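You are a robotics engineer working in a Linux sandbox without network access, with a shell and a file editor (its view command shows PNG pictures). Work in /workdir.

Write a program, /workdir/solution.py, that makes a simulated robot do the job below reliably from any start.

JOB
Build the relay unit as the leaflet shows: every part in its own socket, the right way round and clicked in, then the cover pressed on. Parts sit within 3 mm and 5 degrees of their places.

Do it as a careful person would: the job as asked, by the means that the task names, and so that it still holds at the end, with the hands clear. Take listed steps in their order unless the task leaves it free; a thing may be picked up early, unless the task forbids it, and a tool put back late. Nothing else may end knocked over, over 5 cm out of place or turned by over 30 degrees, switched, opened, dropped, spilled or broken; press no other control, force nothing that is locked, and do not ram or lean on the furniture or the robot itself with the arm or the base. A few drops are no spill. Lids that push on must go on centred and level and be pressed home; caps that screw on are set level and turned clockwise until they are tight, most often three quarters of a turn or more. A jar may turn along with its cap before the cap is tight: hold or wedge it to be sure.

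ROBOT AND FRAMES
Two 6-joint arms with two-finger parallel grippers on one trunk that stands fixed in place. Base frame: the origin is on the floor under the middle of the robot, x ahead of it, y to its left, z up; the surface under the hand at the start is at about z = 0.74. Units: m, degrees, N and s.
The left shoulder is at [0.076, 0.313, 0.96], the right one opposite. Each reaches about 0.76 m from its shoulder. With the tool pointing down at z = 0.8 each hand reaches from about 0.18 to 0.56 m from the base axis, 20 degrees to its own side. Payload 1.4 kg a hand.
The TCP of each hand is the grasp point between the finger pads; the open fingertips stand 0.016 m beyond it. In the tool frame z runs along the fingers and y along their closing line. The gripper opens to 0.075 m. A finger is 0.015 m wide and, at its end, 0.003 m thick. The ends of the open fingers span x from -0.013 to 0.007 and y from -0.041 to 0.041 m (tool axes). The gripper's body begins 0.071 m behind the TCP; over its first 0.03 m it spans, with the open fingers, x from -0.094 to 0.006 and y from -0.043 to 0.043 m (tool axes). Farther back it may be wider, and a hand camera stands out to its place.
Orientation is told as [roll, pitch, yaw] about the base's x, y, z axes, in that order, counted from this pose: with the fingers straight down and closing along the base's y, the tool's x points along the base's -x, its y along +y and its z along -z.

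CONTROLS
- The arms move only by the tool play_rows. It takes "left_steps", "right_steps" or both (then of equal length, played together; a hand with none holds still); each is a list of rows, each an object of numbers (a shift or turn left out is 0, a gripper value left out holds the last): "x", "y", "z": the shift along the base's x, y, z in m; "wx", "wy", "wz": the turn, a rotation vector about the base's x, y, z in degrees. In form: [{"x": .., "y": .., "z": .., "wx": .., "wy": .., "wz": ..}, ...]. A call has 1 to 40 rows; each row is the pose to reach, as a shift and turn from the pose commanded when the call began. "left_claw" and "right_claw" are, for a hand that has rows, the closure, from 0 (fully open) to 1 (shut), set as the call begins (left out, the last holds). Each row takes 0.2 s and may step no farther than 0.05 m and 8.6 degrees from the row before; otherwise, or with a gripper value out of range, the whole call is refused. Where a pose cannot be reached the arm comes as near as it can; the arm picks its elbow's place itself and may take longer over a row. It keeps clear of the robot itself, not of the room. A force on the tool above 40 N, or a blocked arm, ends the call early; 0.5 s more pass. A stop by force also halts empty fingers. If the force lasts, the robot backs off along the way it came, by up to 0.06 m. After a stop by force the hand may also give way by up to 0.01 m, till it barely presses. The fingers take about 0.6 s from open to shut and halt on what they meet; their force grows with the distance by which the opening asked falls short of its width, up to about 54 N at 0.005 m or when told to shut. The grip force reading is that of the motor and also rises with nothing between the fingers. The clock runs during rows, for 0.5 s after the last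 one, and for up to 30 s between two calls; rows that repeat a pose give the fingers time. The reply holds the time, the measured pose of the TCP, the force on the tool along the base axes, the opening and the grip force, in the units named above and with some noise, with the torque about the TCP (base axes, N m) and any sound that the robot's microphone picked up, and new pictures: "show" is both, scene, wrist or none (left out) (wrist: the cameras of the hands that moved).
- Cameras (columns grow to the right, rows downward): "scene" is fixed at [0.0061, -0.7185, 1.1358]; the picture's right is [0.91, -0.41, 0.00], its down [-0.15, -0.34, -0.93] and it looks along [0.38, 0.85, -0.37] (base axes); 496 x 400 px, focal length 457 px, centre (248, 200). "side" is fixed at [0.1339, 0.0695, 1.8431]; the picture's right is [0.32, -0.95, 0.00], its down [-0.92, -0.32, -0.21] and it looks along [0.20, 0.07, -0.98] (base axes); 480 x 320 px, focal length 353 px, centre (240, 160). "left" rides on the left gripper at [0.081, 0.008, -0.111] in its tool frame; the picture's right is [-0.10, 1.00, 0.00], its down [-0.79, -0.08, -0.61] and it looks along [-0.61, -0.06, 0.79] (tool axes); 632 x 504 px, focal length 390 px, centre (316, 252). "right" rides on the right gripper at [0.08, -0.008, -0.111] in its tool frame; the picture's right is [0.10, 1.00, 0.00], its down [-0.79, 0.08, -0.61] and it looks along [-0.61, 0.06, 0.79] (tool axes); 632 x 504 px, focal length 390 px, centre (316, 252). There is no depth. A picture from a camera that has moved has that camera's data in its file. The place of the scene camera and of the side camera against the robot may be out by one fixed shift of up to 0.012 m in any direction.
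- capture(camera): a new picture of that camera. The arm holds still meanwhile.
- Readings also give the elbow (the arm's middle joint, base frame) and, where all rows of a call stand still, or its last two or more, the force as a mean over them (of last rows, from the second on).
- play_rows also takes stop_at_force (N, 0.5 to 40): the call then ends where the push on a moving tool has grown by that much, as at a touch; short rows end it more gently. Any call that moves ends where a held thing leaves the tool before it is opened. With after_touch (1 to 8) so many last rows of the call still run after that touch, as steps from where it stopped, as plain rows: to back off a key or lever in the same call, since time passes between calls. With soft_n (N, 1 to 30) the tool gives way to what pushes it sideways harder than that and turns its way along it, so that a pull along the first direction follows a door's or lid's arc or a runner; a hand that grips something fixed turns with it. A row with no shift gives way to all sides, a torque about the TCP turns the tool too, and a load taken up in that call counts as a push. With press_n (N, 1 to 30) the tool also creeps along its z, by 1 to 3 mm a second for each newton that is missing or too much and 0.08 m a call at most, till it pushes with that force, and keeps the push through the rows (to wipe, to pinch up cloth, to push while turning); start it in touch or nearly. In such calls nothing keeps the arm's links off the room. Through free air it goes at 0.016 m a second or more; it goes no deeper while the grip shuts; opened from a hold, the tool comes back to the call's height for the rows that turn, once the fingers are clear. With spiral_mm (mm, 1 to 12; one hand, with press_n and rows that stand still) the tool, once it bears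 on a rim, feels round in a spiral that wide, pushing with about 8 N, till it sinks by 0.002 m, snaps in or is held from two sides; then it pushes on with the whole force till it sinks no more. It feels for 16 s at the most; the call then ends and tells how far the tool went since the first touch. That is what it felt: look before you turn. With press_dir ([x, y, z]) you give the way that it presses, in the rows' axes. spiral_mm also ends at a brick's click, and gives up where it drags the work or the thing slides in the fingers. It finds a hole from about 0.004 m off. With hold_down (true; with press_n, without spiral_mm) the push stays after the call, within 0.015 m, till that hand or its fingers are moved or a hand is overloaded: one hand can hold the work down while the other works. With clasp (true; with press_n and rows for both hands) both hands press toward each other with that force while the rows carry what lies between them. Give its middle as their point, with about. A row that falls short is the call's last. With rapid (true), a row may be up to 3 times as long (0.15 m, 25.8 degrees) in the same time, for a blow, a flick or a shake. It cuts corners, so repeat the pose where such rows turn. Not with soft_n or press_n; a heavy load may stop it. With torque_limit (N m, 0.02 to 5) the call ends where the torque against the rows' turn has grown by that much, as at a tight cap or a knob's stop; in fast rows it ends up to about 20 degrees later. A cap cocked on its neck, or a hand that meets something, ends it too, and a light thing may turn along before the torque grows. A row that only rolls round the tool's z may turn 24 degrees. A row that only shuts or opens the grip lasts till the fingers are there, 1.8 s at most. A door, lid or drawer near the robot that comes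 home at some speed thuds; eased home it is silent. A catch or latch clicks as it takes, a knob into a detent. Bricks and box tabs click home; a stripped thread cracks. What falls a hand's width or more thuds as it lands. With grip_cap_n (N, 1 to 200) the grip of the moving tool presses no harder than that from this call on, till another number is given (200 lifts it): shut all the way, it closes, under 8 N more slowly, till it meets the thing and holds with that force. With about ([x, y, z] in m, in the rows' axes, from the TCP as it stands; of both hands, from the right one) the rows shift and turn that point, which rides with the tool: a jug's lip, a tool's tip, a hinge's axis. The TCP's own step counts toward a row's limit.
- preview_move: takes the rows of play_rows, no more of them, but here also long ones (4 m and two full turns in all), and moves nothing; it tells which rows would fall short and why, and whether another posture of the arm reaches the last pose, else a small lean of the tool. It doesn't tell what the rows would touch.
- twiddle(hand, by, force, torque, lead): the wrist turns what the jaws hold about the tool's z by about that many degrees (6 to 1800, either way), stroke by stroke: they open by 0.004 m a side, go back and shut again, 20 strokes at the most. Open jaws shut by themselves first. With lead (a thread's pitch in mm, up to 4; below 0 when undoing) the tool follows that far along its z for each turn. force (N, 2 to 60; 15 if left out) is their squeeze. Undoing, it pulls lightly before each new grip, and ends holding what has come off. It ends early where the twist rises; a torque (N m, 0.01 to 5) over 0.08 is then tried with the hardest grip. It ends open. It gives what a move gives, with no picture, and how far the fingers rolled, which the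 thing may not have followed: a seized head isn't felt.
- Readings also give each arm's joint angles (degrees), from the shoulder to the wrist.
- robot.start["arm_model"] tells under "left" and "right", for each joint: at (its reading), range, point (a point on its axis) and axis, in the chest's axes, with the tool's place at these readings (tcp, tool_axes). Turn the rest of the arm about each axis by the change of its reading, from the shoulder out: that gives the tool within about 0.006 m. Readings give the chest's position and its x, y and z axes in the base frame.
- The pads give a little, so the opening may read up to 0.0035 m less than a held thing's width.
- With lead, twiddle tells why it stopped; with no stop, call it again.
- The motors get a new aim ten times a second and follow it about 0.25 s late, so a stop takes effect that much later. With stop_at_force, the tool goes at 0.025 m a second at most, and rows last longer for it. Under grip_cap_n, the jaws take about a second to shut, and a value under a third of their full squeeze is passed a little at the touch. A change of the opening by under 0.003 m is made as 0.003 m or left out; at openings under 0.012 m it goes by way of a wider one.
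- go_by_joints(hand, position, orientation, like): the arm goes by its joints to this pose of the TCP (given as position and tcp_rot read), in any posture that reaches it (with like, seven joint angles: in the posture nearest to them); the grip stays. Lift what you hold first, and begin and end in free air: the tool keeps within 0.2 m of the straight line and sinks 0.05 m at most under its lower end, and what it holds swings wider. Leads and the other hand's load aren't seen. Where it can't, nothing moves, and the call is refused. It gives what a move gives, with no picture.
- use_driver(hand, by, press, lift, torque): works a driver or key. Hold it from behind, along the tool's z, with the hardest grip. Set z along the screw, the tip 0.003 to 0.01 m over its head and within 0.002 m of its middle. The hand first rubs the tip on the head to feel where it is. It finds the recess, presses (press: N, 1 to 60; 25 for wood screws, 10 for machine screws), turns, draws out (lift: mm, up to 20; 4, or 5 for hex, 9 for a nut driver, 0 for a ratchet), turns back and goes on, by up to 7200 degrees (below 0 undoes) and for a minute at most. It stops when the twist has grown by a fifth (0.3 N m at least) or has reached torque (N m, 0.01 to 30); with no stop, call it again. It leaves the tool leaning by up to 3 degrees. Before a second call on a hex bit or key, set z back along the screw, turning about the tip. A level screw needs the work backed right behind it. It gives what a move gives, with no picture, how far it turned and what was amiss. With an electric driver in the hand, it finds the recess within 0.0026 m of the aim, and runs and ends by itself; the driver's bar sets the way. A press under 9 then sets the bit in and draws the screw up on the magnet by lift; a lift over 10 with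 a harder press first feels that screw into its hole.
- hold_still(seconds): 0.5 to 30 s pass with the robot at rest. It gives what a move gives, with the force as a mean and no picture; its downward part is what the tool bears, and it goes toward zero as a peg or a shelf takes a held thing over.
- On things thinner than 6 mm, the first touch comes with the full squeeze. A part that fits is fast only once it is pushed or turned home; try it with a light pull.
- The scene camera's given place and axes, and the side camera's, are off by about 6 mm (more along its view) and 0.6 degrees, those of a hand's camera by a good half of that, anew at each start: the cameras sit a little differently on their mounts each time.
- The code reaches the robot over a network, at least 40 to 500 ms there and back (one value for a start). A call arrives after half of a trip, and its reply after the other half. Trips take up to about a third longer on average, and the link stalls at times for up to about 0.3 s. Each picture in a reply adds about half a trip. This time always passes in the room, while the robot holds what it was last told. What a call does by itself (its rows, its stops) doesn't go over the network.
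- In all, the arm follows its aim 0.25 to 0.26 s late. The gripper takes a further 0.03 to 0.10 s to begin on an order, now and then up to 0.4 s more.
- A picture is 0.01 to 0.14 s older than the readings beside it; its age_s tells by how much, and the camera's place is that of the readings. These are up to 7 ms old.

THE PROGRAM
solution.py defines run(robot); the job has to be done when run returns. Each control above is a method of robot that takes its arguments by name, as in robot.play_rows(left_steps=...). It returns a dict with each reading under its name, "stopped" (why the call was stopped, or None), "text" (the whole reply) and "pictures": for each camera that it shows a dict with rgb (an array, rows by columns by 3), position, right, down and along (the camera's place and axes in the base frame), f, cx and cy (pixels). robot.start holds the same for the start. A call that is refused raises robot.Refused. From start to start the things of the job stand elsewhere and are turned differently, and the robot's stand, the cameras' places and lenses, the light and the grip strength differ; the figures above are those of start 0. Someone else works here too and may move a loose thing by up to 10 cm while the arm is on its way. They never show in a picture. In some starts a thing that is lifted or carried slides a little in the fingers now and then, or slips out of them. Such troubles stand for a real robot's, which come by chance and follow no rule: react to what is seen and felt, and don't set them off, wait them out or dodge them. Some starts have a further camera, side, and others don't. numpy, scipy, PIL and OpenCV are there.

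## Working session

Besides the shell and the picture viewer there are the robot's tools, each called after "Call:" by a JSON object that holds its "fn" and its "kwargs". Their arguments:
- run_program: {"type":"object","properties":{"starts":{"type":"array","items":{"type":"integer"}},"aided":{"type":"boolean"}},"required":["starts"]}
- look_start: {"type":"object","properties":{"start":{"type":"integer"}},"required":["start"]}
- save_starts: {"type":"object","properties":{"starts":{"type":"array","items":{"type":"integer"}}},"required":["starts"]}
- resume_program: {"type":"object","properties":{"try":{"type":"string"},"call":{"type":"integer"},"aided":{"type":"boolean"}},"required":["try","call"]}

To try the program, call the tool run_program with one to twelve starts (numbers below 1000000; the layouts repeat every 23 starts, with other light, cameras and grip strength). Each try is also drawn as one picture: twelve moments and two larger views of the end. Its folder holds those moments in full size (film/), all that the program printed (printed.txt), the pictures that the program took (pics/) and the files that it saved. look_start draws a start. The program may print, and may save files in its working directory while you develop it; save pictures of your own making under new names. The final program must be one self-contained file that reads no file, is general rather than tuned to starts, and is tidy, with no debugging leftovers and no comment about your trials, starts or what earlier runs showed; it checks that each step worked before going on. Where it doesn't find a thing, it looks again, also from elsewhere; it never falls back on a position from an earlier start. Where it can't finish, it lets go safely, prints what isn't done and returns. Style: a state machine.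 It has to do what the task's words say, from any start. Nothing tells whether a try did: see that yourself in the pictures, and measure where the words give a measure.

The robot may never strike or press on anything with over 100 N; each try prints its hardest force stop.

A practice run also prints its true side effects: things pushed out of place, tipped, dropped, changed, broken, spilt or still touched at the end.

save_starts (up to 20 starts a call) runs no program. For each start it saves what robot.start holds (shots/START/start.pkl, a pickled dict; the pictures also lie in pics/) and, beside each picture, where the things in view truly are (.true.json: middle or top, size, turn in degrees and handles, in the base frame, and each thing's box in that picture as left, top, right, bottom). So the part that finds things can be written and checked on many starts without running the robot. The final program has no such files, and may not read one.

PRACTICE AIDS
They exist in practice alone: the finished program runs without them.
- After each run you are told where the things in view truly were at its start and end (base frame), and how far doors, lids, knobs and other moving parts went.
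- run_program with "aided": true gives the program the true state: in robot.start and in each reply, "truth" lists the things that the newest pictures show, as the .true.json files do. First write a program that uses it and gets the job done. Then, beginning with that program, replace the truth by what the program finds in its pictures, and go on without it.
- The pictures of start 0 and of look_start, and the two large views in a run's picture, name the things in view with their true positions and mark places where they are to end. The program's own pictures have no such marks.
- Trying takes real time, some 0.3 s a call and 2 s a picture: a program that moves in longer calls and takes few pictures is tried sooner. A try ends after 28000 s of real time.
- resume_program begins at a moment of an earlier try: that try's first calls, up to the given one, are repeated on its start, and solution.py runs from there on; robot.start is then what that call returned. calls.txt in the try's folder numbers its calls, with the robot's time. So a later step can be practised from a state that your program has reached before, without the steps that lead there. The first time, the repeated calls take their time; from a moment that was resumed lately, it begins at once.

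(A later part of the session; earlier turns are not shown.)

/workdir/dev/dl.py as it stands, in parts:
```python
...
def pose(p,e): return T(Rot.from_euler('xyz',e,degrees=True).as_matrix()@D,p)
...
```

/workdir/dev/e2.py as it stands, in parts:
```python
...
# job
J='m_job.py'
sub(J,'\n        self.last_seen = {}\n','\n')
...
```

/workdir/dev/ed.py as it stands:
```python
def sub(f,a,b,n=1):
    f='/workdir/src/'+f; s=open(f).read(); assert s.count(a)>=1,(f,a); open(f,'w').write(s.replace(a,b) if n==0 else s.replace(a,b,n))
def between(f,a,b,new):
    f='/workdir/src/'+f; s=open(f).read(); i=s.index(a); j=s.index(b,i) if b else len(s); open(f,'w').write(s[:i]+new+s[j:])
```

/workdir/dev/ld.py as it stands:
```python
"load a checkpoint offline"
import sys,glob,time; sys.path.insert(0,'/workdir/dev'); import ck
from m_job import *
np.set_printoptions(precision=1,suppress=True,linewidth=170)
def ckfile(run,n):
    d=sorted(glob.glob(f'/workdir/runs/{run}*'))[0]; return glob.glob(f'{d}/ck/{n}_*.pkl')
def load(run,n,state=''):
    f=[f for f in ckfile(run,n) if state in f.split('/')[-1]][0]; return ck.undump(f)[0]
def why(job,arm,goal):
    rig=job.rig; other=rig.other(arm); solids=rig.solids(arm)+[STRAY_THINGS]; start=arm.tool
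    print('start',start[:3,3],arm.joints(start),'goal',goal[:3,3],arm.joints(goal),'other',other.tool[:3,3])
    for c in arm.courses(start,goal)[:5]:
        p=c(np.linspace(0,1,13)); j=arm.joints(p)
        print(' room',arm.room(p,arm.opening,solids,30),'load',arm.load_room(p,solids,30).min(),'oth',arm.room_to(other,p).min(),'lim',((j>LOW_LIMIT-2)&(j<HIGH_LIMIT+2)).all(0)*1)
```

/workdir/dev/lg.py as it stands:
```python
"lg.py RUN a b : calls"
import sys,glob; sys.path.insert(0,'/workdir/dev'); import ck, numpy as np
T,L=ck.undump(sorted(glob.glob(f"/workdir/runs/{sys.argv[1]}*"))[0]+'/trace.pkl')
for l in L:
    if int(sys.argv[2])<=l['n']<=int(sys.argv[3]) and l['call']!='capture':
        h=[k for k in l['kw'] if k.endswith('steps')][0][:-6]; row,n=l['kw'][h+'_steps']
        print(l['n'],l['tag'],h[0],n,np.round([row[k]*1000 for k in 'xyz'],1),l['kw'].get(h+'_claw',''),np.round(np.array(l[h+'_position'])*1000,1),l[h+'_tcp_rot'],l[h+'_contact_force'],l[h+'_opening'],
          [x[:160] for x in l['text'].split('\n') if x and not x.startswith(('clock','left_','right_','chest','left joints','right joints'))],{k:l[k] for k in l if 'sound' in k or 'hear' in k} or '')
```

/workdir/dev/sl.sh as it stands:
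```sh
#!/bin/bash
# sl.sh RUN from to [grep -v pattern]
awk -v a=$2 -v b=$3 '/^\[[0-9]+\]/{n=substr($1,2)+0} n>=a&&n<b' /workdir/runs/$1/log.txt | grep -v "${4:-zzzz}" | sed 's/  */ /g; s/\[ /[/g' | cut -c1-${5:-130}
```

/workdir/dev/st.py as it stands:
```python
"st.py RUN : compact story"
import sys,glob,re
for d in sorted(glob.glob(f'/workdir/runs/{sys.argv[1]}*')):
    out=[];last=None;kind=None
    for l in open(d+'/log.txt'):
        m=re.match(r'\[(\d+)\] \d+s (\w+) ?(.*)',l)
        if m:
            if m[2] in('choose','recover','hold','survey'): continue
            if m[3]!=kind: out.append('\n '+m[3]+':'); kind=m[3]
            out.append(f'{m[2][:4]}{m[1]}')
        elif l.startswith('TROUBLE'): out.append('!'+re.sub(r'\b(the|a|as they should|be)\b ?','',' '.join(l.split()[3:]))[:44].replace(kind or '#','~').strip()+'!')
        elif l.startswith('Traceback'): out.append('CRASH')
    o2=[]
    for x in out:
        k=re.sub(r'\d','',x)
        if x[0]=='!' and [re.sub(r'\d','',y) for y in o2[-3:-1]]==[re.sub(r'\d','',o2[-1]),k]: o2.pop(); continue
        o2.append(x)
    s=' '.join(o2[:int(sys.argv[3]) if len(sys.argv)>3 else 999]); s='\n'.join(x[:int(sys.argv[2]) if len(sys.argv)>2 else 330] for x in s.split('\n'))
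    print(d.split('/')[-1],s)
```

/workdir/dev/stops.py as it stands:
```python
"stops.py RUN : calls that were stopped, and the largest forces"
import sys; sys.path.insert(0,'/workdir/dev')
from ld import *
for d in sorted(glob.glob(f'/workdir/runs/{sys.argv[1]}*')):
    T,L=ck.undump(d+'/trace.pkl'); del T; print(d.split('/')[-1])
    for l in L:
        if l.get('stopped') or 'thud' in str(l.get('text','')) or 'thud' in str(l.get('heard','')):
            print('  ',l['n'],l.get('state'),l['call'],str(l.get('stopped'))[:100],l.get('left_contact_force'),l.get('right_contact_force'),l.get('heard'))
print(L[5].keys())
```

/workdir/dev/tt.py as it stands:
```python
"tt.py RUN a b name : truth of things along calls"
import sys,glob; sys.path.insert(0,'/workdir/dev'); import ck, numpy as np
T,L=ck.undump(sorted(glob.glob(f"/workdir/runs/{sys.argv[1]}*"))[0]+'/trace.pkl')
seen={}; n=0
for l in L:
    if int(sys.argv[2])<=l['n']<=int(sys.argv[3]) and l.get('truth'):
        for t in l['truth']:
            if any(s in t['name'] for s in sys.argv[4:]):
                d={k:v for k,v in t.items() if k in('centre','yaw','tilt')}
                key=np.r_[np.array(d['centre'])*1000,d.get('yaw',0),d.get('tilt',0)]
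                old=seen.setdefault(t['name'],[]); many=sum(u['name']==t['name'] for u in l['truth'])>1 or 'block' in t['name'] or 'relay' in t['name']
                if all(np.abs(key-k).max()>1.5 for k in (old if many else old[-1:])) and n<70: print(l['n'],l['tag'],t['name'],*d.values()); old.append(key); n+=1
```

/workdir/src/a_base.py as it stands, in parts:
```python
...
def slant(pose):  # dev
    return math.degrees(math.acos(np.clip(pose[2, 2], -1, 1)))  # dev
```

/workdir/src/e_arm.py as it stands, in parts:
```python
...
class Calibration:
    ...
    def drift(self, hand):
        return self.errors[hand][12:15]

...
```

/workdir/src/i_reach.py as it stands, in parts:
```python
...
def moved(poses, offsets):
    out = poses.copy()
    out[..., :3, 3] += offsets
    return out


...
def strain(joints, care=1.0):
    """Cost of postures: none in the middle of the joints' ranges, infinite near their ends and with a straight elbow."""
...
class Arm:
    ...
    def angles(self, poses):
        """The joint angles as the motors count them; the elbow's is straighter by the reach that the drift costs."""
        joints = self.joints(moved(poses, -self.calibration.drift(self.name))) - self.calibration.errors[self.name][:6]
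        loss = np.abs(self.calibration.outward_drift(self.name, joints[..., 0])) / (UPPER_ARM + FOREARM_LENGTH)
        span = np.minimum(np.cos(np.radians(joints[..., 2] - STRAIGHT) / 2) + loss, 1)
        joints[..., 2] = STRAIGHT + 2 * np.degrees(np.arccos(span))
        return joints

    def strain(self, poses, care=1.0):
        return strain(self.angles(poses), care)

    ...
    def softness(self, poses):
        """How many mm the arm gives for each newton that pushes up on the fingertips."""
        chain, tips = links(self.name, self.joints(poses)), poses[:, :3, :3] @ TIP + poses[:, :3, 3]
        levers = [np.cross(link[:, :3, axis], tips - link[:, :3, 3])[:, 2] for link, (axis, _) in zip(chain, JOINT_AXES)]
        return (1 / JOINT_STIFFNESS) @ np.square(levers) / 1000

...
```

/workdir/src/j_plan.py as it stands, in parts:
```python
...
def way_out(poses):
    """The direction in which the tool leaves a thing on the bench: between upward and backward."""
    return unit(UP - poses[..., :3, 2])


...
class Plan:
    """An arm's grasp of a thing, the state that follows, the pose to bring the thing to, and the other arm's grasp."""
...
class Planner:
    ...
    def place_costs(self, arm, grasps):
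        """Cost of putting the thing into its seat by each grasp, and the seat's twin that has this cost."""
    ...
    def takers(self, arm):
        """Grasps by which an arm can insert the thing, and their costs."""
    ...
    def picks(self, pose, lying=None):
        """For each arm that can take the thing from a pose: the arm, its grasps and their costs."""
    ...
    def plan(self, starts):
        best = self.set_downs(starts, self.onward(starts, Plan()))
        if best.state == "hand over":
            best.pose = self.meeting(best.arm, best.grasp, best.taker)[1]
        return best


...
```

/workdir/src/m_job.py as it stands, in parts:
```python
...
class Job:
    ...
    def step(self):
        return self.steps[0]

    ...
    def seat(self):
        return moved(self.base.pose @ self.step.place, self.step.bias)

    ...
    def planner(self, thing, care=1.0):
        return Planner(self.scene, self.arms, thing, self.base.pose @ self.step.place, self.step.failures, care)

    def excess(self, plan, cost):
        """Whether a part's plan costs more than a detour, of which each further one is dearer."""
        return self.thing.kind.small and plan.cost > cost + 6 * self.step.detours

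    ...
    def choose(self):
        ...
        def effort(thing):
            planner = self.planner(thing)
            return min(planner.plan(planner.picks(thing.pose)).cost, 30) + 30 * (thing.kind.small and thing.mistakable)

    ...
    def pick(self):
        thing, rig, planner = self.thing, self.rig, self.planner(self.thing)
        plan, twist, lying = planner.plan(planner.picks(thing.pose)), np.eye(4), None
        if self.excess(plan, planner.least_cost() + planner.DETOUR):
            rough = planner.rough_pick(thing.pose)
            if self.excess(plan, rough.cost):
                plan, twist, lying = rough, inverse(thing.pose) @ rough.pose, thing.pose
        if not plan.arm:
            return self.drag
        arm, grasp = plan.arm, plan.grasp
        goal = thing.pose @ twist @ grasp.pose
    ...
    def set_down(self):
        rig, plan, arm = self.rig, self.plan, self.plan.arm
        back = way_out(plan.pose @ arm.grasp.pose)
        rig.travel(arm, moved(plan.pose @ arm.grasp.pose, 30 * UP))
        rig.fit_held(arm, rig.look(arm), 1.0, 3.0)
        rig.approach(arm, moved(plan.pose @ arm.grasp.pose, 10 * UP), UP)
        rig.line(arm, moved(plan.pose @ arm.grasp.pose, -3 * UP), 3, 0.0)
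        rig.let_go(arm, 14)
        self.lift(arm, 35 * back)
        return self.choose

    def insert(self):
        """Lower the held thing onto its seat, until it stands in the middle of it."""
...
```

```bash
cd /workdir; python dev/st.py 041 330; python dev/stops.py 041 | head -20; tail -30 runs/041_start9/log.txt | cut -c1-200
```

```text
041_start0 
 board: insp32 pick34 inse45 push56 rele59 
 orange relay: insp63 insp66 pick70 drag70 insp80 pick82 set_93 insp99 pick102 hand115 inse143 push151 rele155 
 blue relay: insp158 pick160 set_172 insp178 pick181 hand190 inse212 push230 rele233 insp236 pick238 hand249 inse271 push281 rele284 
 orange relay: insp287 pick292 hand303 inse322 push336 rele339 
 red fuse: insp342 pick344 hand357 inse373 push385 rele388 
 yellow fuse: insp391 pick395 put_404 sear408 insp410 pick418 hand428 inse459 push469 rele472 
 blue fuse: insp475 pick480 hand491 put_519 sear524 insp527 pick533 hand547 put_569 sear573 insp575 pick583 hand593 inse612 push622 rele626 
 green fuse: insp629 pick632 put_643 sear647 insp650 pick656 hand666 inse691 push699 rele702 
 terminal block: insp705 pick708 hand718 inse737 push745 rele748 insp751 pick754 hand765 inse784 push794 rele797 insp800 pick806 hand818 inse840 push850 rele853 insp856 pick859 put_872 sear876 insp879 pick882 hand893 inse915 push923 rele926 
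 heat sink: insp929 pick933 inse945 push953 rele956 
 radio module: insp959 pick961 inse976 push985 rele988 
 cover: insp991 pick994 inse1006 push1020 rele1025 
 : fini1028
041_start13 
 board: insp32 pick34 inse43 push60 rele63 
 orange relay: insp67 pick70 hand83 inse102 push110 rele113 
 blue relay: insp116 pick119 hand132 inse151 push159 rele162 insp165 pick168 hand181 inse206 push222 rele225 
 orange relay: insp228 pick233 hand244 inse263 push271 rele274 
 red fuse: insp277 sear280 insp283 pick286 hand298 inse320 push336 rele339 
 yellow fuse: insp342 pick344 drag344 insp355 pick357 put_366 sear370 insp379 pick382 hand393 inse412 push424 rele427 
 blue fuse: insp430 pick435 set_446 insp452 pick460 hand472 inse491 push499 rele502 
 green fuse: insp505 insp507 pick511 hand525 put_556 sear561 insp569 pick572 hand584 inse606 push614 rele618 
 terminal block: insp621 pick626 hand638 inse654 push664 rele667 insp670 pick675 hand686 inse702 push712 rele714 insp717 pick722 hand733 inse755 push765 rele768 insp771 pick774 hand785 inse804 push814 rele817 
 heat sink: insp820 pick822 inse833 push845 rele848 
 radio module: insp851 pick853 hand866 put_889 sear894 insp906 pick909 inse920 push934 rele937 
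 cover: insp940 pick942 inse955 push967 rele972 
 : fini975
041_start15 
 board: insp32 pick34 inse47 push70 rele73 
 orange relay: insp77 pick80 set_93 insp99 pick102 hand113 inse138 push146 rele149 
 blue relay: insp152 pick154 set_169 insp175 pick178 hand191 inse213 push237 rele240 insp243 pick245 set_256 insp262 pick265 hand276 inse295 push307 rele310 
 orange relay: insp313 pick315 drag315 insp325 insp327 pick329 drag329 insp339 pick341 set_350 insp356 pick359 hand369 inse397 push413 rele416 
 red fuse: insp419 pick424 drag424 insp434 sear436 insp438 pick442 put_457 sear461 insp464 pick476 !fingers did not close on ~! insp490 sear492 insp500 pick505 hand517 put_548 sear553 insp556 pick562 hand572 inse594 push602 rele605 
 yellow fuse: insp608 pick612 put_625 sear629 insp631 pick637 hand651 inse679 push691 rele694 
 blue fuse: insp697 pick703 put_713 sear717 insp720 pick726 set_735 insp741 pick750 hand761 put_795 sear800 insp802 pick810 hand819 inse859 push876 rele879 
 green fuse: insp882 pick885 put_897 sear901 insp903 pick912 hand921 inse952 push968 rele971 
 terminal block: insp974 pick977 hand988 inse1013 push1019 rele1022 insp1025 pick1030 hand1041 inse1060 push1068 rele1071 insp1074 pick1077 hand1089 inse1114 push1126 rele1129 insp1132 pick1135 set_1145 insp1151 pick1156 hand1172 inse1200 push1214 rele1217 
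 heat sink: insp1220 pick1222 inse1233 push1243 rele1246 
 radio module: insp1249 pick1253 put_1274 sear1278 insp1280 pick1283 set_1295 insp1301 pick1307 inse1318 push1331 rele1334 
 cover: insp1337 pick1340 hand1355 inse1386 push1394 inse1402 push1412 rele1417 
 : fini1420
041_start9 
 board: insp31 pick33 inse44 push61 rele64 
 orange relay: insp68 pick71 set_84 insp90 pick95 hand106 inse128 push136 rele139 
 blue relay: insp142 pick146 set_157 insp163 pick169 hand181 inse197 push205 rele208 insp211 pick215 set_228 insp234 pick239 hand248 inse270 push282 rele285 
 orange relay: insp288 pick292 drag292 insp302 pick306 hand317 inse333 push345 rele348 
 red fuse: insp351 pick357 drag357 insp367 sear369 insp371 pick377 drag377 insp387 insp389 pick395 drag395 insp405 sear407 insp409 pick415 drag415 insp425 sear427 insp429 pick433 drag433 insp443 pick447 drag447 insp457 pick461 hand472 inse494 push504 rele507 
 yellow fuse: insp510 pick516 set_528 insp534 pick539 hand549 inse568 push582 rele585 
 blue fuse: insp588 pick597 drag597 insp607 sear609 insp611 pick617 drag617 insp627 pick631 drag631 insp641 pick645 hand656 inse681 push702 rele705 
 green fuse: insp708 pick713 put_728 sear732 insp734 pick739 set_749 insp755 pick757 set_769 insp775 pick780 set_792 insp798 pick801 set_810 insp816 pick818 set_827 insp833 pick839 set_848 insp854 pick860 set_872 insp878 pick883 set_895 insp901 pick906 set_918 insp924 pick926 set_937 insp943 pick949 set_960 insp966 pick968 set_9
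041_start0
041_start13
041_start15
041_start9
dict_keys(['stopped', 'text', 'clock', 'left_position', 'left_tcp_rot', 'left_contact_force', 'left_ft_torque', 'left_opening', 'left_finger_force', 'left_joint angles', 'left_elbow', 'right_position', 'right_tcp_rot', 'right_contact_force', 'right_ft_torque', 'right_opening', 'right_finger_force', 'right_joint angles', 'right_elbow', "right joints allow a turn about the tool's z of", 'chest position', 'chest axes', 'truth', 'n', 'call', 'kw', 'tag'])
    plan right move 24.82 tilt 0.00 grasp 0.81 18.80 0.00
    thing green fuse 0.89 [-1.2 -0.8 -0.8  0.9  0.4  0.6]
    thing green fuse 0.83 [ 0.7 -0.4 -1.   2.1  0.1 -0. ]
    close in 14 [ 0.2 -0.5 -1.2] 0.56 0.37
    down [-0.6 -0.6 -0.4] 2.50
    gripped 17.40 of 18.80 off [ 0.6  0.6  0.4 -0.2  0.1 -0.2]
[1289] 1217s hold green fuse
    held 0.81 [ 0.7 -0.1 -1.1 -0.  -2.3  0.2]
    plan right set down 26.56 14.38
[1290] 1219s set_down green fuse
    held 0.80 [ 0.2 -0.  -0.  -0.  -0.6 -0. ]
[1296] 1222s choose green fuse
[1296] 1222s inspect green fuse
    first 189.08 0.81 [0. 1. 0.] [339.   15.1 742.3]
    review 617.75 0.91 [ 0.  1. -0.]
[1302] 1229s pick green fuse
    plan left move 24.85 tilt 0.00 grasp 0.81 18.80 0.00
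    thing green fuse 0.84 [-2.2 -0.7 -0.2 -0.6 -0.2  0.2]
    thing green fuse 0.82 [ 0.5 -1.3  1.6 -0.4 -0.1  0.4]
    close in 14 [-1.1 -0.1 -1.9] 1.14 0.43
    thing green fuse 0.84 [ 0.2 -1.4  0.6  0.2 -0.1 -0.2]
    close in 14 [ 0.2  1.  -0.9] 1.06 0.07
    down [ 0.5  0.1 -0.1] 2.50
    gripped 17.40 of 18.80 off [ 0.1  0.5  0.1  0.  -0.1 -0.1]
[1313] 1237s hold green fuse
    held 0.81 [ 0.3  0.  -1.5  0.  -1.9  0. ]
    plan left set down 26.58 14.38
[1314] 1238s put_aside green fuse
[1318] 1241s choose green fuse
[1318] 1241s finish green fuse
```

```bash
cd /workdir; dev/sl.sh 041_start9 705 860 'thing\|close in\|down \[\|review\|first' 170 | head -70; cat > /tmp/a.py <<'E'
import sys; sys.path.insert(0,'/workdir/dev')
from ld import *
job=load('041_start9',1302,'pick'); t=job.thing; sc=job.scene
print([ (n,sc.calibration.drift(n)) for n in SIDE], job.step.detours,len(job.step.failures))
for care in (1,0.6,0.2):
    pl=job.planner(t,care); p=pl.plan(pl.picks(t.pose))
    print(care,p.cost,p.state,p.arm and p.arm.name,[(a.name,len(pl.takers(a)[1]),pl.takers(a)[1].min(initial=99)) for a in job.arms.values()])
    for a in job.arms.values():
        g,c=pl.takers(a)
        for i in range(min(3,len(c))):
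            tw=pl.place_costs(a,g[[i]])[1][0]; P=pl.seat@t.kind.twins[tw]@g.pose[i]
            print('   ',a.name,c[i],g.width[i],g.cost[i],a.angles(P),a.strain(P),a.strain(moved(P,28*UP)),a.softness(P[None]),180-slant(P))
E
python /tmp/a.py
```

```text
[705] 726s release blue fuse
[708] 728s choose green fuse
[708] 728s inspect green fuse
[713] 735s pick green fuse
 plan right move 26.90 tilt 15.00 grasp 1.77 18.90 0.00
 gripped 17.80 of 18.90 off [-0. -0.7 -0.5 0.1 -0.3 -0.1]
[727] 743s hold green fuse
 held 0.70 [1.7 0.1 1.6 0.2 -3.9 -0.3]
 plan right None inf 14.38
[728] 745s put_aside green fuse
[732] 748s choose green fuse
[732] 748s search green fuse
[734] 751s choose green fuse
[734] 751s inspect green fuse
[739] 756s pick green fuse
 plan right move 24.87 tilt 0.00 grasp 0.81 18.80 0.00
 gripped 17.40 of 18.80 off [-0.2 0.6 0.5 -0.2 -0.1 -0. ]
[748] 764s hold green fuse
 held 0.83 [1.7 0.1 -1.1 0.1 -1.9 0.1]
 plan right set down 26.60 14.38
[749] 766s set_down green fuse
 held 0.76 [-0.1 -0.2 0.3 -0.1 -0.4 -0.1]
[755] 770s choose green fuse
[755] 770s inspect green fuse
[757] 774s pick green fuse
 plan left move 24.85 tilt 0.00 grasp 0.81 18.80 0.00
 gripped 17.40 of 18.80 off [-0.9 0.1 0. -0.2 -0.1 0.2]
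[768] 784s hold green fuse
 held 0.69 [1.5 0.1 -1. 0.1 -2.4 -0.2]
 plan left set down 26.57 14.38
[769] 786s set_down green fuse
 held 0.74 [0. 0.1 -0.4 -0. 0.9 -0. ]
[775] 789s choose green fuse
[775] 789s inspect green fuse
[780] 795s pick green fuse
 plan left move 24.88 tilt 0.00 grasp 0.81 18.80 0.00
 gripped 17.40 of 18.80 off [-0.4 -0.2 0. -0.1 0. -0.1]
[791] 804s hold green fuse
 held 0.71 [1.5 0.1 -1.2 0.1 -1.2 -0.2]
 plan left set down 26.54 14.38
[792] 807s set_down green fuse
 held 0.81 [0.6 0. -0.5 0. -1.1 0.1]
[798] 810s choose green fuse
[798] 810s inspect green fuse
[801] 815s pick green fuse
 plan right move 24.82 tilt 0.00 grasp 0.81 18.80 0.00
 gripped 17.40 of 18.80 off [0.3 -0.2 0.3 -0. -0.2 0.1]
[809] 822s hold green fuse
 held 0.81 [0.7 0. -0.6 -0. -2.4 -0. ]
 plan right set down 26.58 14.38
[810] 824s set_down green fuse
 held 0.81 [0.2 -0. -0.2 -0. -0.3 -0. ]
[816] 826s choose green fuse
[816] 826s inspect green fuse
[818] 830s pick green fuse
 plan right move 24.84 tilt 0.00 grasp 0.81 18.80 0.00
 gripped 17.40 of 18.80 off [-0.8 -0.2 0.2 0.2 -0.2 0.2]
[826] 837s hold green fuse
 held 0.81 [2.3 0.1 -0.2 0.1 -2.6 -0.2]
 plan right set down 26.79 14.38
[827] 838s set_down green fuse
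 held 0.80 [0.2 -0.1 -0.1 -0.1 -0.5 0.2]
[833] 841s choose green fuse
[833] 841s inspect green fuse
[839] 849s pick green fuse
 plan right move 24.83 tilt 0.00 grasp 0.81 18.80 0.00
 gripped 17.40 of 18.80 off [-0.4 0.5 0.3 -0.2 0.2 0.1]
[847] 855s hold green fuse
 held 0.80 [1.3 0. -0.5 -0. -2.7 0. ]
 plan right set down 26.62 14.38
[('left', array([ 3.1, -1.8, -0.1])), ('right', array([-21.7,   0.7,   0.1]))] 1 0
1 inf None None [('left', 4, np.float64(15.209259067229933)), ('right', 4, np.float64(14.378315650369348))]
    left 15.209259067229933 18.8 1.0084334181311272 [-37.4  59.6  66.3  14.4  24.3 -28. ] 0.0 0.0 [7.4] 44.806905131665246
    left 15.20925906723 18.8 1.0084334181311272 [-37.4  59.6  66.3  14.4  24.3 -28. ] 0.0 0.0 [7.4] 44.806905131665246
    left 15.99429287137963 18.8 1.7599180176983784 [-37.4  59.3  66.1  14.8  24.3 -28. ] 0.0 0.0 [7.5] 44.806905131665246
    right 14.378315650369348 18.8 1.0084334181311272 [ 32.3  59.2  61.4  16.2 -21.   23.6] 0.0027426026339296057 0.01902529581765888 [7.3] 44.806905131665246
    right 14.378315650369405 18.8 1.0084334181311272 [ 32.3  59.2  61.4  16.2 -21.   23.6] 0.0027426026339296057 0.01902529581765731 [7.3] 44.806905131665246
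    right 15.168493937027177 18.8 1.7599180176983784 [ 32.3  58.9  61.3  16.6 -21.   23.6] 0.0034443012796669128 0.02259930593042576 [7.3] 44.806905131665246
0.6 23.49282575979089 hand over left [('left', 4, np.float64(15.209259067229933)), ('right', 4, np.float64(14.378315650369348))]
    left 15.209259067229933 18.8 1.0084334181311272 [-37.4  59.6  66.3  14.4  24.3 -28. ] 0.0 0.0 [7.4] 44.806905131665246
    left 15.20925906723 18.8 1.0084334181311272 [-37.4  59.6  66.3  14.4  24.3 -28. ] 0.0 0.0 [7.4] 44.806905131665246
    left 15.99429287137963 18.8 1.7599180176983784 [-37.4  59.3  66.1  14.8  24.3 -28. ] 0.0 0.0 [7.5] 44.806905131665246
    right 14.378315650369348 18.8 1.0084334181311272 [ 32.3  59.2  61.4  16.2 -21.   23.6] 0.0027426026339296057 0.01902529581765888 [7.3] 44.806905131665246
    right 14.378315650369405 18.8 1.0084334181311272 [ 32.3  59.2  61.4  16.2 -21.   23.6] 0.0027426026339296057 0.01902529581765731 [7.3] 44.806905131665246
    right 15.168493937027177 18.8 1.7599180176983784 [ 32.3  58.9  61.3  16.6 -21.   23.6] 0.0034443012796669128 0.02259930593042576 [7.3] 44.806905131665246
0.2 23.49282575979089 hand over left [('left', 4, np.float64(15.209259067229933)), ('right', 4, np.float64(14.378315650369348))]
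    left 15.209259067229933 18.8 1.0084334181311272 [-37.4  59.6  66.3  14.4  24.3 -28. ] 0.0 0.0 [7.4] 44.806905131665246
    left 15.20925906723 18.8 1.0084334181311272 [-37.4  59.6  66.3  14.4  24.3 -28. ] 0.0 0.0 [7.4] 44.806905131665246
    left 15.99429287137963 18.8 1.7599180176983784 [-37.4  59.3  66.1  14.8  24.3 -28. ] 0.0 0.0 [7.5] 44.806905131665246
    right 14.378315650369348 18.8 1.0084334181311272 [ 32.3  59.2  61.4  16.2 -21.   23.6] 0.0027426026339296057 0.01902529581765888 [7.3] 44.806905131665246
    right 14.378315650369405 18.8 1.0084334181311272 [ 32.3  59.2  61.4  16.2 -21.   23.6] 0.0027426026339296057 0.01902529581765731 [7.3] 44.806905131665246
    right 15.168493937027177 18.8 1.7599180176983784 [ 32.3  58.9  61.3  16.6 -21.   23.6] 0.0034443012796669128 0.02259930593042576 [7.3] 44.806905131665246
```

```bash
cd /workdir; cat > /tmp/e.py <<'E'
from ed import *
sub('m_job.py','''    def excess(self, plan, cost):''','''    def plan_for(self, thing):
        """The plan for a thing where it lies; if there is none, one with narrower margins after the pick."""
        picks = self.planner(thing).picks(thing.pose)
        plans = (self.planner(thing, care).plan(picks) for care in (1.0, 0.6, 0.3))
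        return next((plan for plan in plans if plan.arm), Plan())

    def excess(self, plan, cost):''')
sub('m_job.py','''            planner = self.planner(thing)
            return min(planner.plan(planner.picks(thing.pose)).cost, 30) + 30''','''            return min(self.plan_for(thing).cost, 30) + 30''')
sub('m_job.py','plan, twist, lying = planner.plan(planner.picks(thing.pose)), np.eye(4), None','plan, twist, lying = self.plan_for(thing), np.eye(4), None')
sub('m_job.py','''        back = way_out(plan.pose @ arm.grasp.pose)
        rig.travel''','''        back = way_out(plan.pose @ arm.grasp.pose)
        self.step.detours += 0.5
        rig.travel''')
E
cd dev; PYTHONPATH=. python /tmp/e.py; cd ..; dev/sl.sh 041_start0 489 520 'xxxx' 150;  dev/sl.sh 041_start13 523 557 'xxxx' 150
```

```text
[490] 530s hold blue fuse
 held 0.75 [16.4 -0.1 4.9 0.4 -18.9 0.4]
 plan right hand over 3.53 0.57
[491] 531s hand_over blue fuse
 meet l False 369 0.68 [-1.1 -2.5 -0.1]
 meet r False 79 0.59 [0.1 0.4 -5.7]
 meet r True 131 0.42 [-0. -0.8 1. ]
 held 0.68 [-15.6 -0. -4. -0.3 17.3 -0.2]
 meet l True 53 0.87 [-1.5 -3.7 3.5]
 meet l False 343 0.76 [0.8 -1.6 3. ]
 meet r False 45 0.63 [0.1 0.6 0.6]
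 meet r True 141 0.74 [-0.2 0. 2. ]
 meet l True 55 0.85 [-0.8 -0.6 0.2]
 close in 22 [0.1 -0.5 -0.4] 0.29 0.87
 meet l False 266 0.72 [-0.1 -0.2 1.6]
 meet r False 122 0.56 [0.3 0.7 2.3]
 meet r True 124 0.63 [-0.2 -0.2 1.8]
 meet l True 58 0.86 [-0.2 -0.3 3.1]
 close in 0 [2. -1.1 0.3] 1.73 0.46
 meet l False 280 0.73 [-0.2 -0.4 0.7]
 meet r False 87 0.61 [0.4 0.8 2.2]
 meet r True 140 0.73 [-0.1 -0.8 2. ]
 meet l True 45 0.79 [-1.4 -0.2 -0.3]
 close in 0 [1.4 -4.4 -2.6] 1.45 6.09
 meet l False 298 0.73 [-0.2 0. 0.6]
 meet r False 130 0.59 [-0.2 0.4 2.3]
 meet r True 139 0.76 [-0.1 -0.7 2.8]
 meet l True 64 0.88 [4.4 4.2 -3.8]
 close in 0 [0. 2.2 -2.8] 3.27 2.62
 meet l False 322 0.70 [-1.1 -0.1 -2.6]
 meet r False 116 0.58 [0.3 0.9 3. ]
 meet r True 139 0.78 [0.1 0.4 -0.7]
 meet l True 56 0.76 [-3.2 -3. 1.9]
 close in 0 [2.5 -8.1 2.2] 4.08 1.19
 meet l False 311 0.73 [0.4 -0.4 1.3]
 meet r False 104 0.63 [1.3 1.3 -4.4]
 meet r True 140 0.79 [-0.1 -0.4 3. ]
 meet l True 62 0.71 [3.9 3.9 -3.3]
 close in 0 [3.1 -3.3 -1.3] 1.90 2.49
 meet l False 321 0.73 [-0.3 0.4 -3.4]
 meet r False 112 0.58 [0.2 0.8 3. ]
 meet r True 140 0.80 [0.1 0.3 -1.4]
 meet l True 64 0.77 [-3.3 -3.2 3.8]
 close in 0 [1.9 -7.1 0.4] 2.10 1.30
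 TROUBLE 517 meeting the hands did not meet
[519] 555s put_aside blue fuse
[524] 549s hold green fuse
 held 0.79 [1.7 0.1 -1.2 -0.1 -1.3 0. ]
 plan left hand over 4.94 1.31
[525] 550s hand_over green fuse
 meet r False 357 0.80 [1.4 1. -1.4]
 meet l False 102 0.70 [-0.6 0.7 -3.2]
 meet l True 142 0.82 [-0.1 -0.2 1.3]
 meet r True 54 0.91 [0.7 -1.3 0.5]
 meet r False 307 0.78 [-0.4 0.7 -0.5]
 meet l False 87 0.73 [0.7 0.3 -3.5]
 meet l True 143 0.80 [0. -0.2 2. ]
 meet r True 54 0.91 [0.7 -1.1 0.5]
 close in 22 [1.8 0.6 0.3] 1.65 0.66
 meet r False 305 0.78 [0.1 0.1 -0.6]
 meet l False 85 0.74 [0. 0.4 -2.8]
 meet l True 142 0.80 [0.1 -0.3 2.6]
 meet r True 56 0.91 [0.3 -0.6 0.6]
 close in 22 [0.1 0.5 -0.5] 0.30 0.50
 meet r False 264 0.65 [-0. -0.9 -4.8]
 meet l False 80 0.56 [0.5 0.1 -1.9]
 meet l True 136 0.85 [-0.1 -0.8 2. ]
 meet r True 53 0.80 [0.8 1.7 -1.7]
 close in 0 [-2.9 -1. -1.2] 3.09 3.74
 meet r False 269 0.77 [0.3 0.3 2.3]
 meet l False 81 0.68 [-2.6 0.8 -0.5]
 meet l True 136 0.82 [-0.1 -0.7 1.8]
 meet r True 64 0.84 [1.1 -0.7 0.4]
 close in 0 [2.6 6.6 -3. ] 0.38 1.00
 meet r False 270 0.82 [0.4 -0.5 1.4]
 meet l False 89 0.69 [-0.5 1. -7.7]
 meet l True 138 0.83 [0. -0.6 3.2]
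 meet r True 59 0.86 [0.5 -0. 0.2]
 close in 0 [4.8 6.4 -2.5] 2.62 0.93
 meet r False 276 0.78 [-0.7 -0.4 2. ]
 meet l False 86 0.68 [-1. 1.1 -4.8]
 meet l True 136 0.84 [0. -0.5 3.3]
 meet r True 50 0.84 [0.9 0. -0.2]
 close in 0 [5.5 7.6 -2.7] 3.00 1.90
 meet r False 277 0.80 [0.3 -0.4 0.3]
 meet l False 98 0.62 [0.5 0.1 -3.9]
 meet l True 134 0.84 [-0. -0.6 3.5]
 meet r True 60 0.87 [0.6 -0.1 0.3]
 close in 0 [4.9 6.7 -2.3] 2.70 1.24
 meet r False 273 0.81 [-0.3 0. -0.2]
 meet l False 94 0.71 [-0.6 0.7 -4.9]
 meet l True 135 0.85 [-0. -0.5 3.1]
 meet r True 56 0.86 [0.9 -0.5 0.3]
 close in 0 [4.5 6.9 -2.3] 2.39 1.28
 TROUBLE 554 meeting the hands did not meet
[556] 573s put_aside green fuse
```

```bash
cd /workdir; cat > dev/res.sh <<'E'
#!/bin/bash
# res.sh RUN_startS call state [until-expr]
cat > /workdir/solution.py <<P
import sys; sys.path.insert(0,'/workdir/dev')
import devrun
def run(robot): devrun.run(robot,resume='/workdir/runs/$1/ck/$2_$3.pkl',limit=2400,until=lambda job,name: ${4:-False})
P
ls /workdir/runs/$1/ck/$2_$3.pkl
E
chmod +x dev/res.sh; dev/res.sh 041_start9 708 choose
```

```text
/workdir/runs/041_start9/ck/708_choose.pkl
```

Call:
{"fn": "resume_program", "kwargs": {"try": "041_start9", "call": 708, "aided": true}}

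```text
start 9: the program ran to its end; ended at 2654 s after 731 calls; force stops 0; side effects: none; picture: runs/042_start9/film.png
truly, at the start (base frame, m): relay board middle [0.36, 0.32, 0.766], turned 175.0 degrees; orange relay middle [0.756, 0.422, 0.746], turned 103.0 degrees; red fuse middle [0.747, -0.31, 0.742], turned 60.0 degrees; terminal block middle [0.357, -0.067, 0.747], turned 33.0 degrees; blue relay middle [0.612, 0.296, 0.754], turned 166.0 degrees; yellow fuse middle [0.396, -0.13, 0.742], turned 127.0 degrees; terminal block middle [0.545, -0.253, 0.755], turned 90.0 degrees; blue relay middle [0.639, 0.219, 0.754], turned -158.0 degrees; blue fuse middle [0.702, -0.244, 0.742], turned 72.0 degrees; terminal block middle [0.673, -0.348, 0.747], turned 169.0 degrees; orange relay middle [0.516, 0.323, 0.751], turned 161.0 degrees; green fuse middle [0.534, -0.173, 0.75], turned -134.0 degrees; terminal block middle [0.521, -0.095, 0.748], turned 170.0 degrees; radio module middle [0.687, 0.337, 0.748], turned -170.0 degrees; heat sink middle [0.362, 0.15, 0.75], turned 163.0 degrees; clear cover middle [0.383, -0.301, 0.763], turned -79.0 degrees
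truly, at the end (base frame, m): relay board middle [0.533, 0.05, 0.775], turned -90.0 degrees; orange relay middle [0.533, -0.022, 0.781], turned -89.0 degrees; terminal block middle [0.357, -0.067, 0.747], turned 33.0 degrees; blue relay middle [0.533, 0.091, 0.78], turned -91.0 degrees; terminal block middle [0.545, -0.254, 0.755], turned 90.0 degrees; blue relay middle [0.533, 0.009, 0.78], turned -90.0 degrees; blue fuse middle [0.572, 0.009, 0.775], turned 89.0 degrees; terminal block middle [0.621, -0.425, 0.747], turned 178.0 degrees; orange relay middle [0.534, 0.122, 0.78], turned -90.0 degrees; green fuse middle [0.341, 0.013, 0.742], turned -120.0 degrees; terminal block middle [0.521, -0.095, 0.748], turned 170.0 degrees; radio module middle [0.687, 0.337, 0.748], turned -170.0 degrees; heat sink middle [0.362, 0.15, 0.75], turned 163.0 degrees; clear cover middle [0.383, -0.301, 0.763], turned -79.0 degrees; board rest middle [0.39, 0.341, 0.748], turned -92.0 degrees; fuse holder middle [0.553, -0.263, 0.747], turned -89.0 degrees
calls 1439 troubles 7 left 8 650s
```

```bash
cd /workdir; python dev/st.py 042 900; dev/sl.sh 042_start9 708 900 'thing\|review\|first\|meet' 170 | head -120
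```

```text
042_start9 
 green fuse: insp708 pick713 hand726 inse745 !~ in hand could not made out! put_776 sear780 insp782 pick787 hand799 inse815 !~ in hand could not made out! set_828 insp834 pick836 set_849 insp855 pick861 set_873 insp879 pick881 set_892 insp898 pick900 set_915 insp921 pick923 hand936 inse961 !~ in hand could not made out! put_977 sear981 insp983 pick985 hand996 inse1015 !~ in hand could not made out! put_1068 sear1072 insp1074 pick1079 set_1093 insp1099 pick1101 set_1112 insp1118 pick1120 hand1133 inse1149 !~ in hand could not made out! put_1161 sear1165 insp1167 pick1172 hand1184 inse1206 !~ in hand could not made out! put_1227 sear1231 insp1233 pick1238 set_1250 insp1256 pick1258 set_1269 insp1275 pick1277 set_1290 insp1296 pick1298 set_1311 insp1317 pick1319 set_1330 insp1336 pick1338 set_1349 insp1355 pick1357 set_1368 insp1374 pick1376 set_1389 insp1395 pick1397 set_1410 insp1416 pick
[708] 0s choose green fuse
[708] 0s inspect green fuse
[713] 7s pick green fuse
 plan right hand over 25.51 tilt 15.00 grasp 1.71 18.90 0.00
 close in 14 [-2. 1.9 -2.9] 2.76 0.80
 close in 14 [0.5 1.3 1.3] 1.52 1.03
 close in 14 [-0.6 0.1 -0.1] 0.57 0.49
 down [0. -0.3 0.9] 2.50
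 gripped 17.80 of 18.90 off [-0.1 -0.2 -0.9 0. 0.1 0.2]
[725] 15s hold green fuse
 held 0.76 [0.1 -0. -0.9 -0. -0.7 0. ]
 plan right hand over 19.13 14.38
[726] 16s hand_over green fuse
 close in 22 [-1.6 -0.2 -2.4] 2.23 0.92
 close in 22 [-0.8 0.8 -0.4] 1.18 0.51
 close in 0 [0.6 0. 0.2] 0.63 0.21
 gripped 17.50 of 18.80 off [0.2 -0.7 0.1 -0.1 -0.1 0.1]
[744] 29s hold green fuse
 held 0.88 [1.1 0.1 0.1 0. -3. -0.1]
 plan left insert 18.46 14.38
[745] 29s insert green fuse
 held 0.82 [-0. 0. -0.8 0. 1. 0.1]
 held 0.54 [-0.1 0.1 0.1 -0.1 0.5 0.1]
 close in 12.40 [-0.1 1.5 -1.6] 1.46 0.81
 held 0.64 [1.2 0.4 -0.7 -0.6 -4.6 0.4]
 close in 12.40 [1.1 2.9 1. ] 3.12 4.58
 held 0.49 [-0.2 -0.4 -0.8 0.7 2.7 -0.7]
 close in 12.40 [-2.2 -2.9 0.2] 3.66 3.05
 held 0.69 [0.5 -0.1 -0.5 -0.1 0.8 0.1]
 close in 12.40 [1.6 2.7 -0.4] 3.14 0.54
 held 0.50 [-0.9 0.2 0.7 0.3 1.2 -0.4]
 close in 12.40 [-0.1 0.7 -0.1] 0.68 1.44
 held 0.55 [-0.7 -0.2 -0.8 -0.2 -2.5 0.3]
 lowered [2.9 0.5 4.3 -1.2 -0.9 -0.1] 2.92 [-2.3 1.5 1.7] 0
 held 0.49 [0.8 0.1 0.4 -0.1 -0.9 0.2]
 close in 12.40 [-1.4 -1.7 -0.2] 2.22 1.50
 held 0.54 [-0. -0.1 0.3 0.2 3.4 -0.2]
 close in 12.40 [-2.2 -2.4 -2. ] 3.30 3.87
 held 0.64 [0.3 0.1 -0.3 -0.1 0.1 0.1]
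 close in 12.40 [1.9 1.8 1.2] 2.66 0.40
 held 0.48 [-0.1 0.1 -0.3 -0.1 -2.6 0.1]
 close in 12.40 [0.6 1.1 -0.7] 1.27 2.50
 held 0.51 [0.6 -0.2 -0.4 0. -1.2 0. ]
 close in 12.40 [-1.9 -3. 2.5] 3.54 1.65
 held 0.50 [0.2 0.2 0.1 -0.1 -1.3 0.1]
 close in 12.40 [0.4 -0.9 0. ] 0.93 1.21
 held 0.22 [0.2 -0.1 0.1 0.1 -0.2 -0.1]
TROUBLE 773 insert the green fuse in the hand could not be made out
[773] 52s recover green fuse
[775] 53s hold green fuse
 held 0.85 [0.4 0.1 -0.7 0.1 2.7 -0.2]
 plan left insert 22.61 11.93
[776] 54s put_aside green fuse
[780] 57s choose green fuse
[780] 57s search green fuse
[782] 60s choose green fuse
[782] 60s inspect green fuse
[787] 67s pick green fuse
 plan left hand over 23.18 tilt 15.00 grasp 1.71 18.90 0.00
 close in 14 [-1.1 1.5 -0.6] 1.79 0.25
 close in 14 [0.6 0. 0. ] 0.63 0.21
 down [0.1 -0.4 0.3] 2.50
 gripped 17.80 of 18.90 off [0.2 -0.3 -0.4 0. -0.1 -0.1]
[798] 77s hold green fuse
 held 0.78 [1.2 -0.1 -0.1 -0.3 -3.2 0.4]
 plan left hand over 19.73 11.93
[799] 78s hand_over green fuse
 close in 22 [0.6 0.3 -0.2] 0.50 0.38
 close in 0 [0. 1.4 -0.7] 0.59 0.74
 gripped 17.40 of 18.80 off [-0.4 -0.2 -1.5 -0.4 -0.6 -0. ]
[814] 89s hold green fuse
 held 0.80 [3.3 0. -1.3 -0.2 -4.5 0.2]
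 plan right insert 19.74 11.93
[815] 90s insert green fuse
 held 0.82 [0.2 -0.2 -0.6 0.1 0.4 -0. ]
 held 0.53 [0.2 -0. -0.4 -0.1 -1.4 0. ]
 close in 12.40 [-0.7 -0.4 -1.5] 0.84 1.20
 held 0.56 [0.4 -0. -0.4 -0. -0.4 0.1]
 close in 12.40 [-1.1 2. -0.6] 2.32 0.44
 held 0.49 [0.2 -0. -0. -0.1 -1. 0.1]
 close in 12.40 [-0.8 -0.1 -1.1] 0.82 0.75
 held 0.26 [0.3 0.1 0.1 0.2 -0.1 -0.3]
TROUBLE 825 insert the green fuse in the hand could not be made out
[825] 98s recover green fuse
[827] 100s hold green fuse
 held 0.82 [-0.1 0.1 0.7 0.1 0.6 -0.2]
 plan right set down 22.02 10.45
[828] 101s set_down green fuse
 held 0.86 [-0.5 -0. -0.7 0.2 3.4 -0.1]
[834] 105s choose green fuse
[834] 105s inspect green fuse
[836] 109s pick green fuse
 plan right hand over 27.42 tilt 15.00 grasp 1.71 18.90 0.00
 close in 14 [-1.6 0.9 -2.6] 1.87 0.26
 close in 14 [-1.2 0.1 -1.3] 1.28 0.38
 close in 14 [-0.5 0.1 -0.1] 0.50 0.29
 down [-1.6 -0.8 -0.1] 2.50
 gripped 17.80 of 18.90 off [1.3 1.1 -0.2 -0. 0.4 0.3]
[848] 120s hold green fuse
 held 0.81 [1.2 0.1 -0.4 -0.1 -3.4 0.1]
 plan right set down 21.26 10.45
[849] 122s set_down green fuse
 held 0.80 [-0.1 -0. -0.7 -0. 2. -0.2]
[855] 129s choose green fuse
[855] 129s inspect green fuse
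[861] 137s pick green fuse
 plan left hand over 26.00 tilt 15.00 grasp 1.71 18.90 0.00
 close in 14 [-1.3 0.3 -1.9] 1.53 0.57
 close in 14 [-0.1 -0.4 -0.3] 0.43 0.41
 down [0.9 -0.6 0.1] 2.50
 gripped 17.80 of 18.90 off [-0.9 0.5 0.2 0.1 -0. 0.2]
[872] 147s hold green fuse
 held 0.74 [0.5 0. -0.2 0. -2.6 -0. ]
 plan left set down 21.32 10.45
[873] 149s set_down green fuse
 held 0.85 [-0.3 -0.1 -0.4 0.1 1.8 0.3]
[879] 152s choose green fuse
[879] 152s inspect green fuse
[881] 155s pick green fuse
 plan left hand over 26.01 tilt 15.00 grasp 1.71 18.90 0.00
```

```bash
cd /workdir; sed -n 1,40p dev/tr.py; python dev/lg.py 042_start9 745 773; python dev/tt.py 042_start9 745 830 "green fuse"
```

```text
"tr.py RUN n1 n2 ... [tag=..] [z=..] : overlays of traced fits at call numbers"
import sys,glob,json; sys.path.insert(0,'/workdir/dev'); import ck
from k_rig import *
from PIL import Image
def rundir(r): return sorted(glob.glob(f'/workdir/runs/{r}*'))[0]
def picture(run,n,hand):
    d=rundir(run); T,L=ck.undump(d+'/trace.pkl'); caps=[l['n'] for l in L if l['call']=='capture']
    fs=sorted((f for f in glob.glob(d+'/pics/*.png') if not f.split('/')[-1].startswith('000')),key=lambda f:int(f.split('/')[-1].split('_')[0]))
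    f=fs[len(fs)-len(caps)+caps.index(n)]; j=json.load(open(f[:-4]+'.json')); return np.array(Image.open(f).convert('RGB')),j
def draw(rgb,j,items,size=400,margin=25,full=False):
    v=View(dict(rgb=rgb,f=j['f'],cx=j['cx'],cy=j['cy']),np.eye(4))
    w=(0,0,*v.size) if full or not items else v.window(items[0][0],items[0][1],margin) or (0,0,*v.size)
    k=max(1,min(6,round(size/max(w[2]-w[0],w[3]-w[1])+.4))); im=cv2.resize(rgb[w[1]:w[3],w[0]:w[2]],None,fx=k,fy=k,interpolation=cv2.INTER_CUBIC)
    for (sh,loc),c in zip(items,[(255,0,255),(255,255,0),(0,255,255)]*3):
        f=v.draw([(sh,loc)],w,k); g=np.r_[sh.group,-1][f]; e=(g!=np.roll(g,1,0))|(g!=np.roll(g,1,1)); im[e]=(im[e]*.45+np.array(c)*.55)
    s=size/max(im.shape[:2]); im=cv2.resize(im,None,fx=s,fy=s,interpolation=cv2.INTER_AREA); out=np.zeros((size,size,3),np.uint8); out[:im.shape[0],:im.shape[1]]=im; return out
def save(ims,cols):
    ims=ims+[ims[0]*0]*(-len(ims)%cols); Image.fromarray(np.vstack([np.hstack(ims[i:i+cols]) for i in range(0,len(ims),cols)])).save('/workdir/view/a.png')
if __name__=='__main__':
    o=dict(a.split('=') for a in sys.argv[2:] if '=' in a); ns=[int(a) for a in sys.argv[2:] if '=' not in a]; run=sys.argv[1]
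    T,L=ck.undump(rundir(run)+'/trace.pkl'); ims=[]; caps=[l['n'] for l in L if l['call']=='capture']
    for n in ns:
        n=max(c for c in caps if c<=n); it=[t for t in T if t[1]==n and o.get('tag','') in t[0]]; rgb,j=picture(run,n,None)
        items=[(t[3],t[4]) for t in it]
        im=draw(rgb,j,items if 'raw' not in o else [],int(o.get('z',400)),int(o.get('m',25)),'full' in o); cv2.putText(im,f'{n} '+' '.join(f'{t[0]} {t[5][-1]:.2f}' for t in it),(3,14),0,.45,(255,0,0),1); ims.append(im)
    save(ims,int(o.get('c',min(3,len(ims)))))
746 insert l 17 [162.5 -25.3 -75.9]  [560.8 -21.  817. ] [-1.6, -47.4, 0.7] [-2.3, 2.1, 0.8] 0.0174 [] 
748 insert l 7 [ -1.1  -4.  -11.6]  [560.6 -26.2 806.6] [-2.5, -47.4, 1.3] [-0.1, 0.3, 1.5] 0.0174 [] 
750 insert l 8 [ 0.1  1.3 -1.3]  [560.4 -25.6 804.5] [-2.6, -46.9, 1.0] [-0.7, 0.8, 0.5] 0.0174 [] 
752 insert l 8 [ 0.3  2.4 -0.1]  [561.5 -22.4 804. ] [-1.4, -51.3, 0.6] [-0.4, 1.3, 0.6] 0.0174 [] 
754 insert l 8 [-1.6 -2.5  0.7]  [559.  -25.8 805.7] [-2.4, -48.3, 0.9] [-1.2, 0.1, 1.4] 0.0174 [] 
756 insert l 8 [ 1.5  2.5 -0.2]  [560.1 -25.3 805.7] [-2.3, -48.0, 1.1] [5.4, -3.3, 0.1] 0.0174 [] 
758 insert l 6 [  0.    0.2 -14.1]  [562.7 -25.2 798. ] [-3.6, -47.5, 2.0] [-2.3, 1.5, 1.7] 0.0174 [] 
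760 insert l 8 [ 1.4  2.  14.3]  [562.3 -21.4 806.5] [-2.7, -48.5, 1.6] [0.9, -0.3, 1.0] 0.0174 [] 
762 insert l 8 [-1.5 -1.5 -0.3]  [561.4 -22.3 806.5] [-2.5, -50.2, 1.5] [0.1, 1.5, 0.6] 0.0174 [] 
764 insert l 8 [-1.4 -2.1 -1.1]  [559.1 -25.1 804.4] [-2.2, -46.4, 0.7] [-0.2, 0.5, 0.5] 0.0174 [] 
766 insert l 8 [1.8 1.8 0.9]  [560.8 -23.9 806.9] [-2.5, -46.5, 1.0] [-0.2, 0.1, 1.0] 0.0174 [] 
768 insert l 8 [ 0.1  0.8 -1. ]  [561.3 -22.1 803.4] [-2.4, -48.6, 1.4] [0.4, 0.6, 0.9] 0.0174 [] 
770 insert l 8 [-2.2 -2.7  1.8]  [559.1 -24.  805.8] [-2.9, -50.2, 1.4] [4.6, -3.9, -0.4] 0.0174 [] 
772 insert l 6 [  0.1  -0.9 -14.6]  [560.7 -25.  795.7] [-2.1, -52.0, 1.0] [-1.2, 1.4, 1.2] 0.0174 [] 
745 hold green fuse [0.399, -0.004, 0.874] 174.0 9
746 insert green fuse [0.571, -0.017, 0.799] -93.0 2
748 insert green fuse [0.571, -0.022, 0.789] -93.0 2
750 insert green fuse [0.569, -0.023, 0.787] -93.0 2
752 insert green fuse [0.573, -0.018, 0.787] -93.0 6
754 insert green fuse [0.568, -0.024, 0.788] -93.0 3
756 insert green fuse [0.57, -0.022, 0.787] -93.0 3
758 insert green fuse [0.572, -0.024, 0.78] -93.0 3
760 insert green fuse [0.572, -0.019, 0.788] -93.0 3
762 insert green fuse [0.572, -0.019, 0.789] -93.0 5
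764 insert green fuse [0.568, -0.023, 0.786] -93.0 1
766 insert green fuse [0.57, -0.022, 0.789] -93.0 1
768 insert green fuse [0.572, -0.018, 0.786] -92.0 3
770 insert green fuse [0.57, -0.02, 0.788] -93.0 5
772 insert green fuse [0.572, -0.022, 0.779] -93.0 7
775 recover green fuse [0.57, -0.02, 0.802] -93.0 6
777 put_aside green fuse [0.352, 0.075, 0.804] -129.0 45
778 put_aside green fuse [0.352, 0.075, 0.747] -129.0 45
779 put_aside green fuse [0.347, 0.074, 0.742] -124.0 90
797 pick green fuse [0.349, 0.073, 0.743] -124.0 87
798 pick green fuse [0.347, 0.074, 0.767] -124.0 88
800 hand_over green fuse [0.339, 0.068, 0.869] 164.0 40
816 insert green fuse [0.567, -0.02, 0.803] 93.0 1
818 insert green fuse [0.571, -0.021, 0.789] 93.0 2
820 insert green fuse [0.571, -0.024, 0.788] 93.0 3
822 insert green fuse [0.571, -0.022, 0.789] 93.0 3
824 insert green fuse [0.572, -0.021, 0.779] 93.0 4
827 recover green fuse [0.57, -0.023, 0.804] 93.0 4
829 set_down green fuse [0.385, -0.135, 0.778] -120.0 86
```

```bash
cd /workdir; python dev/tr.py 042_start9 747 749 759 773 819 825 tag=held z=420 m=30
```

```text
(no output)
```

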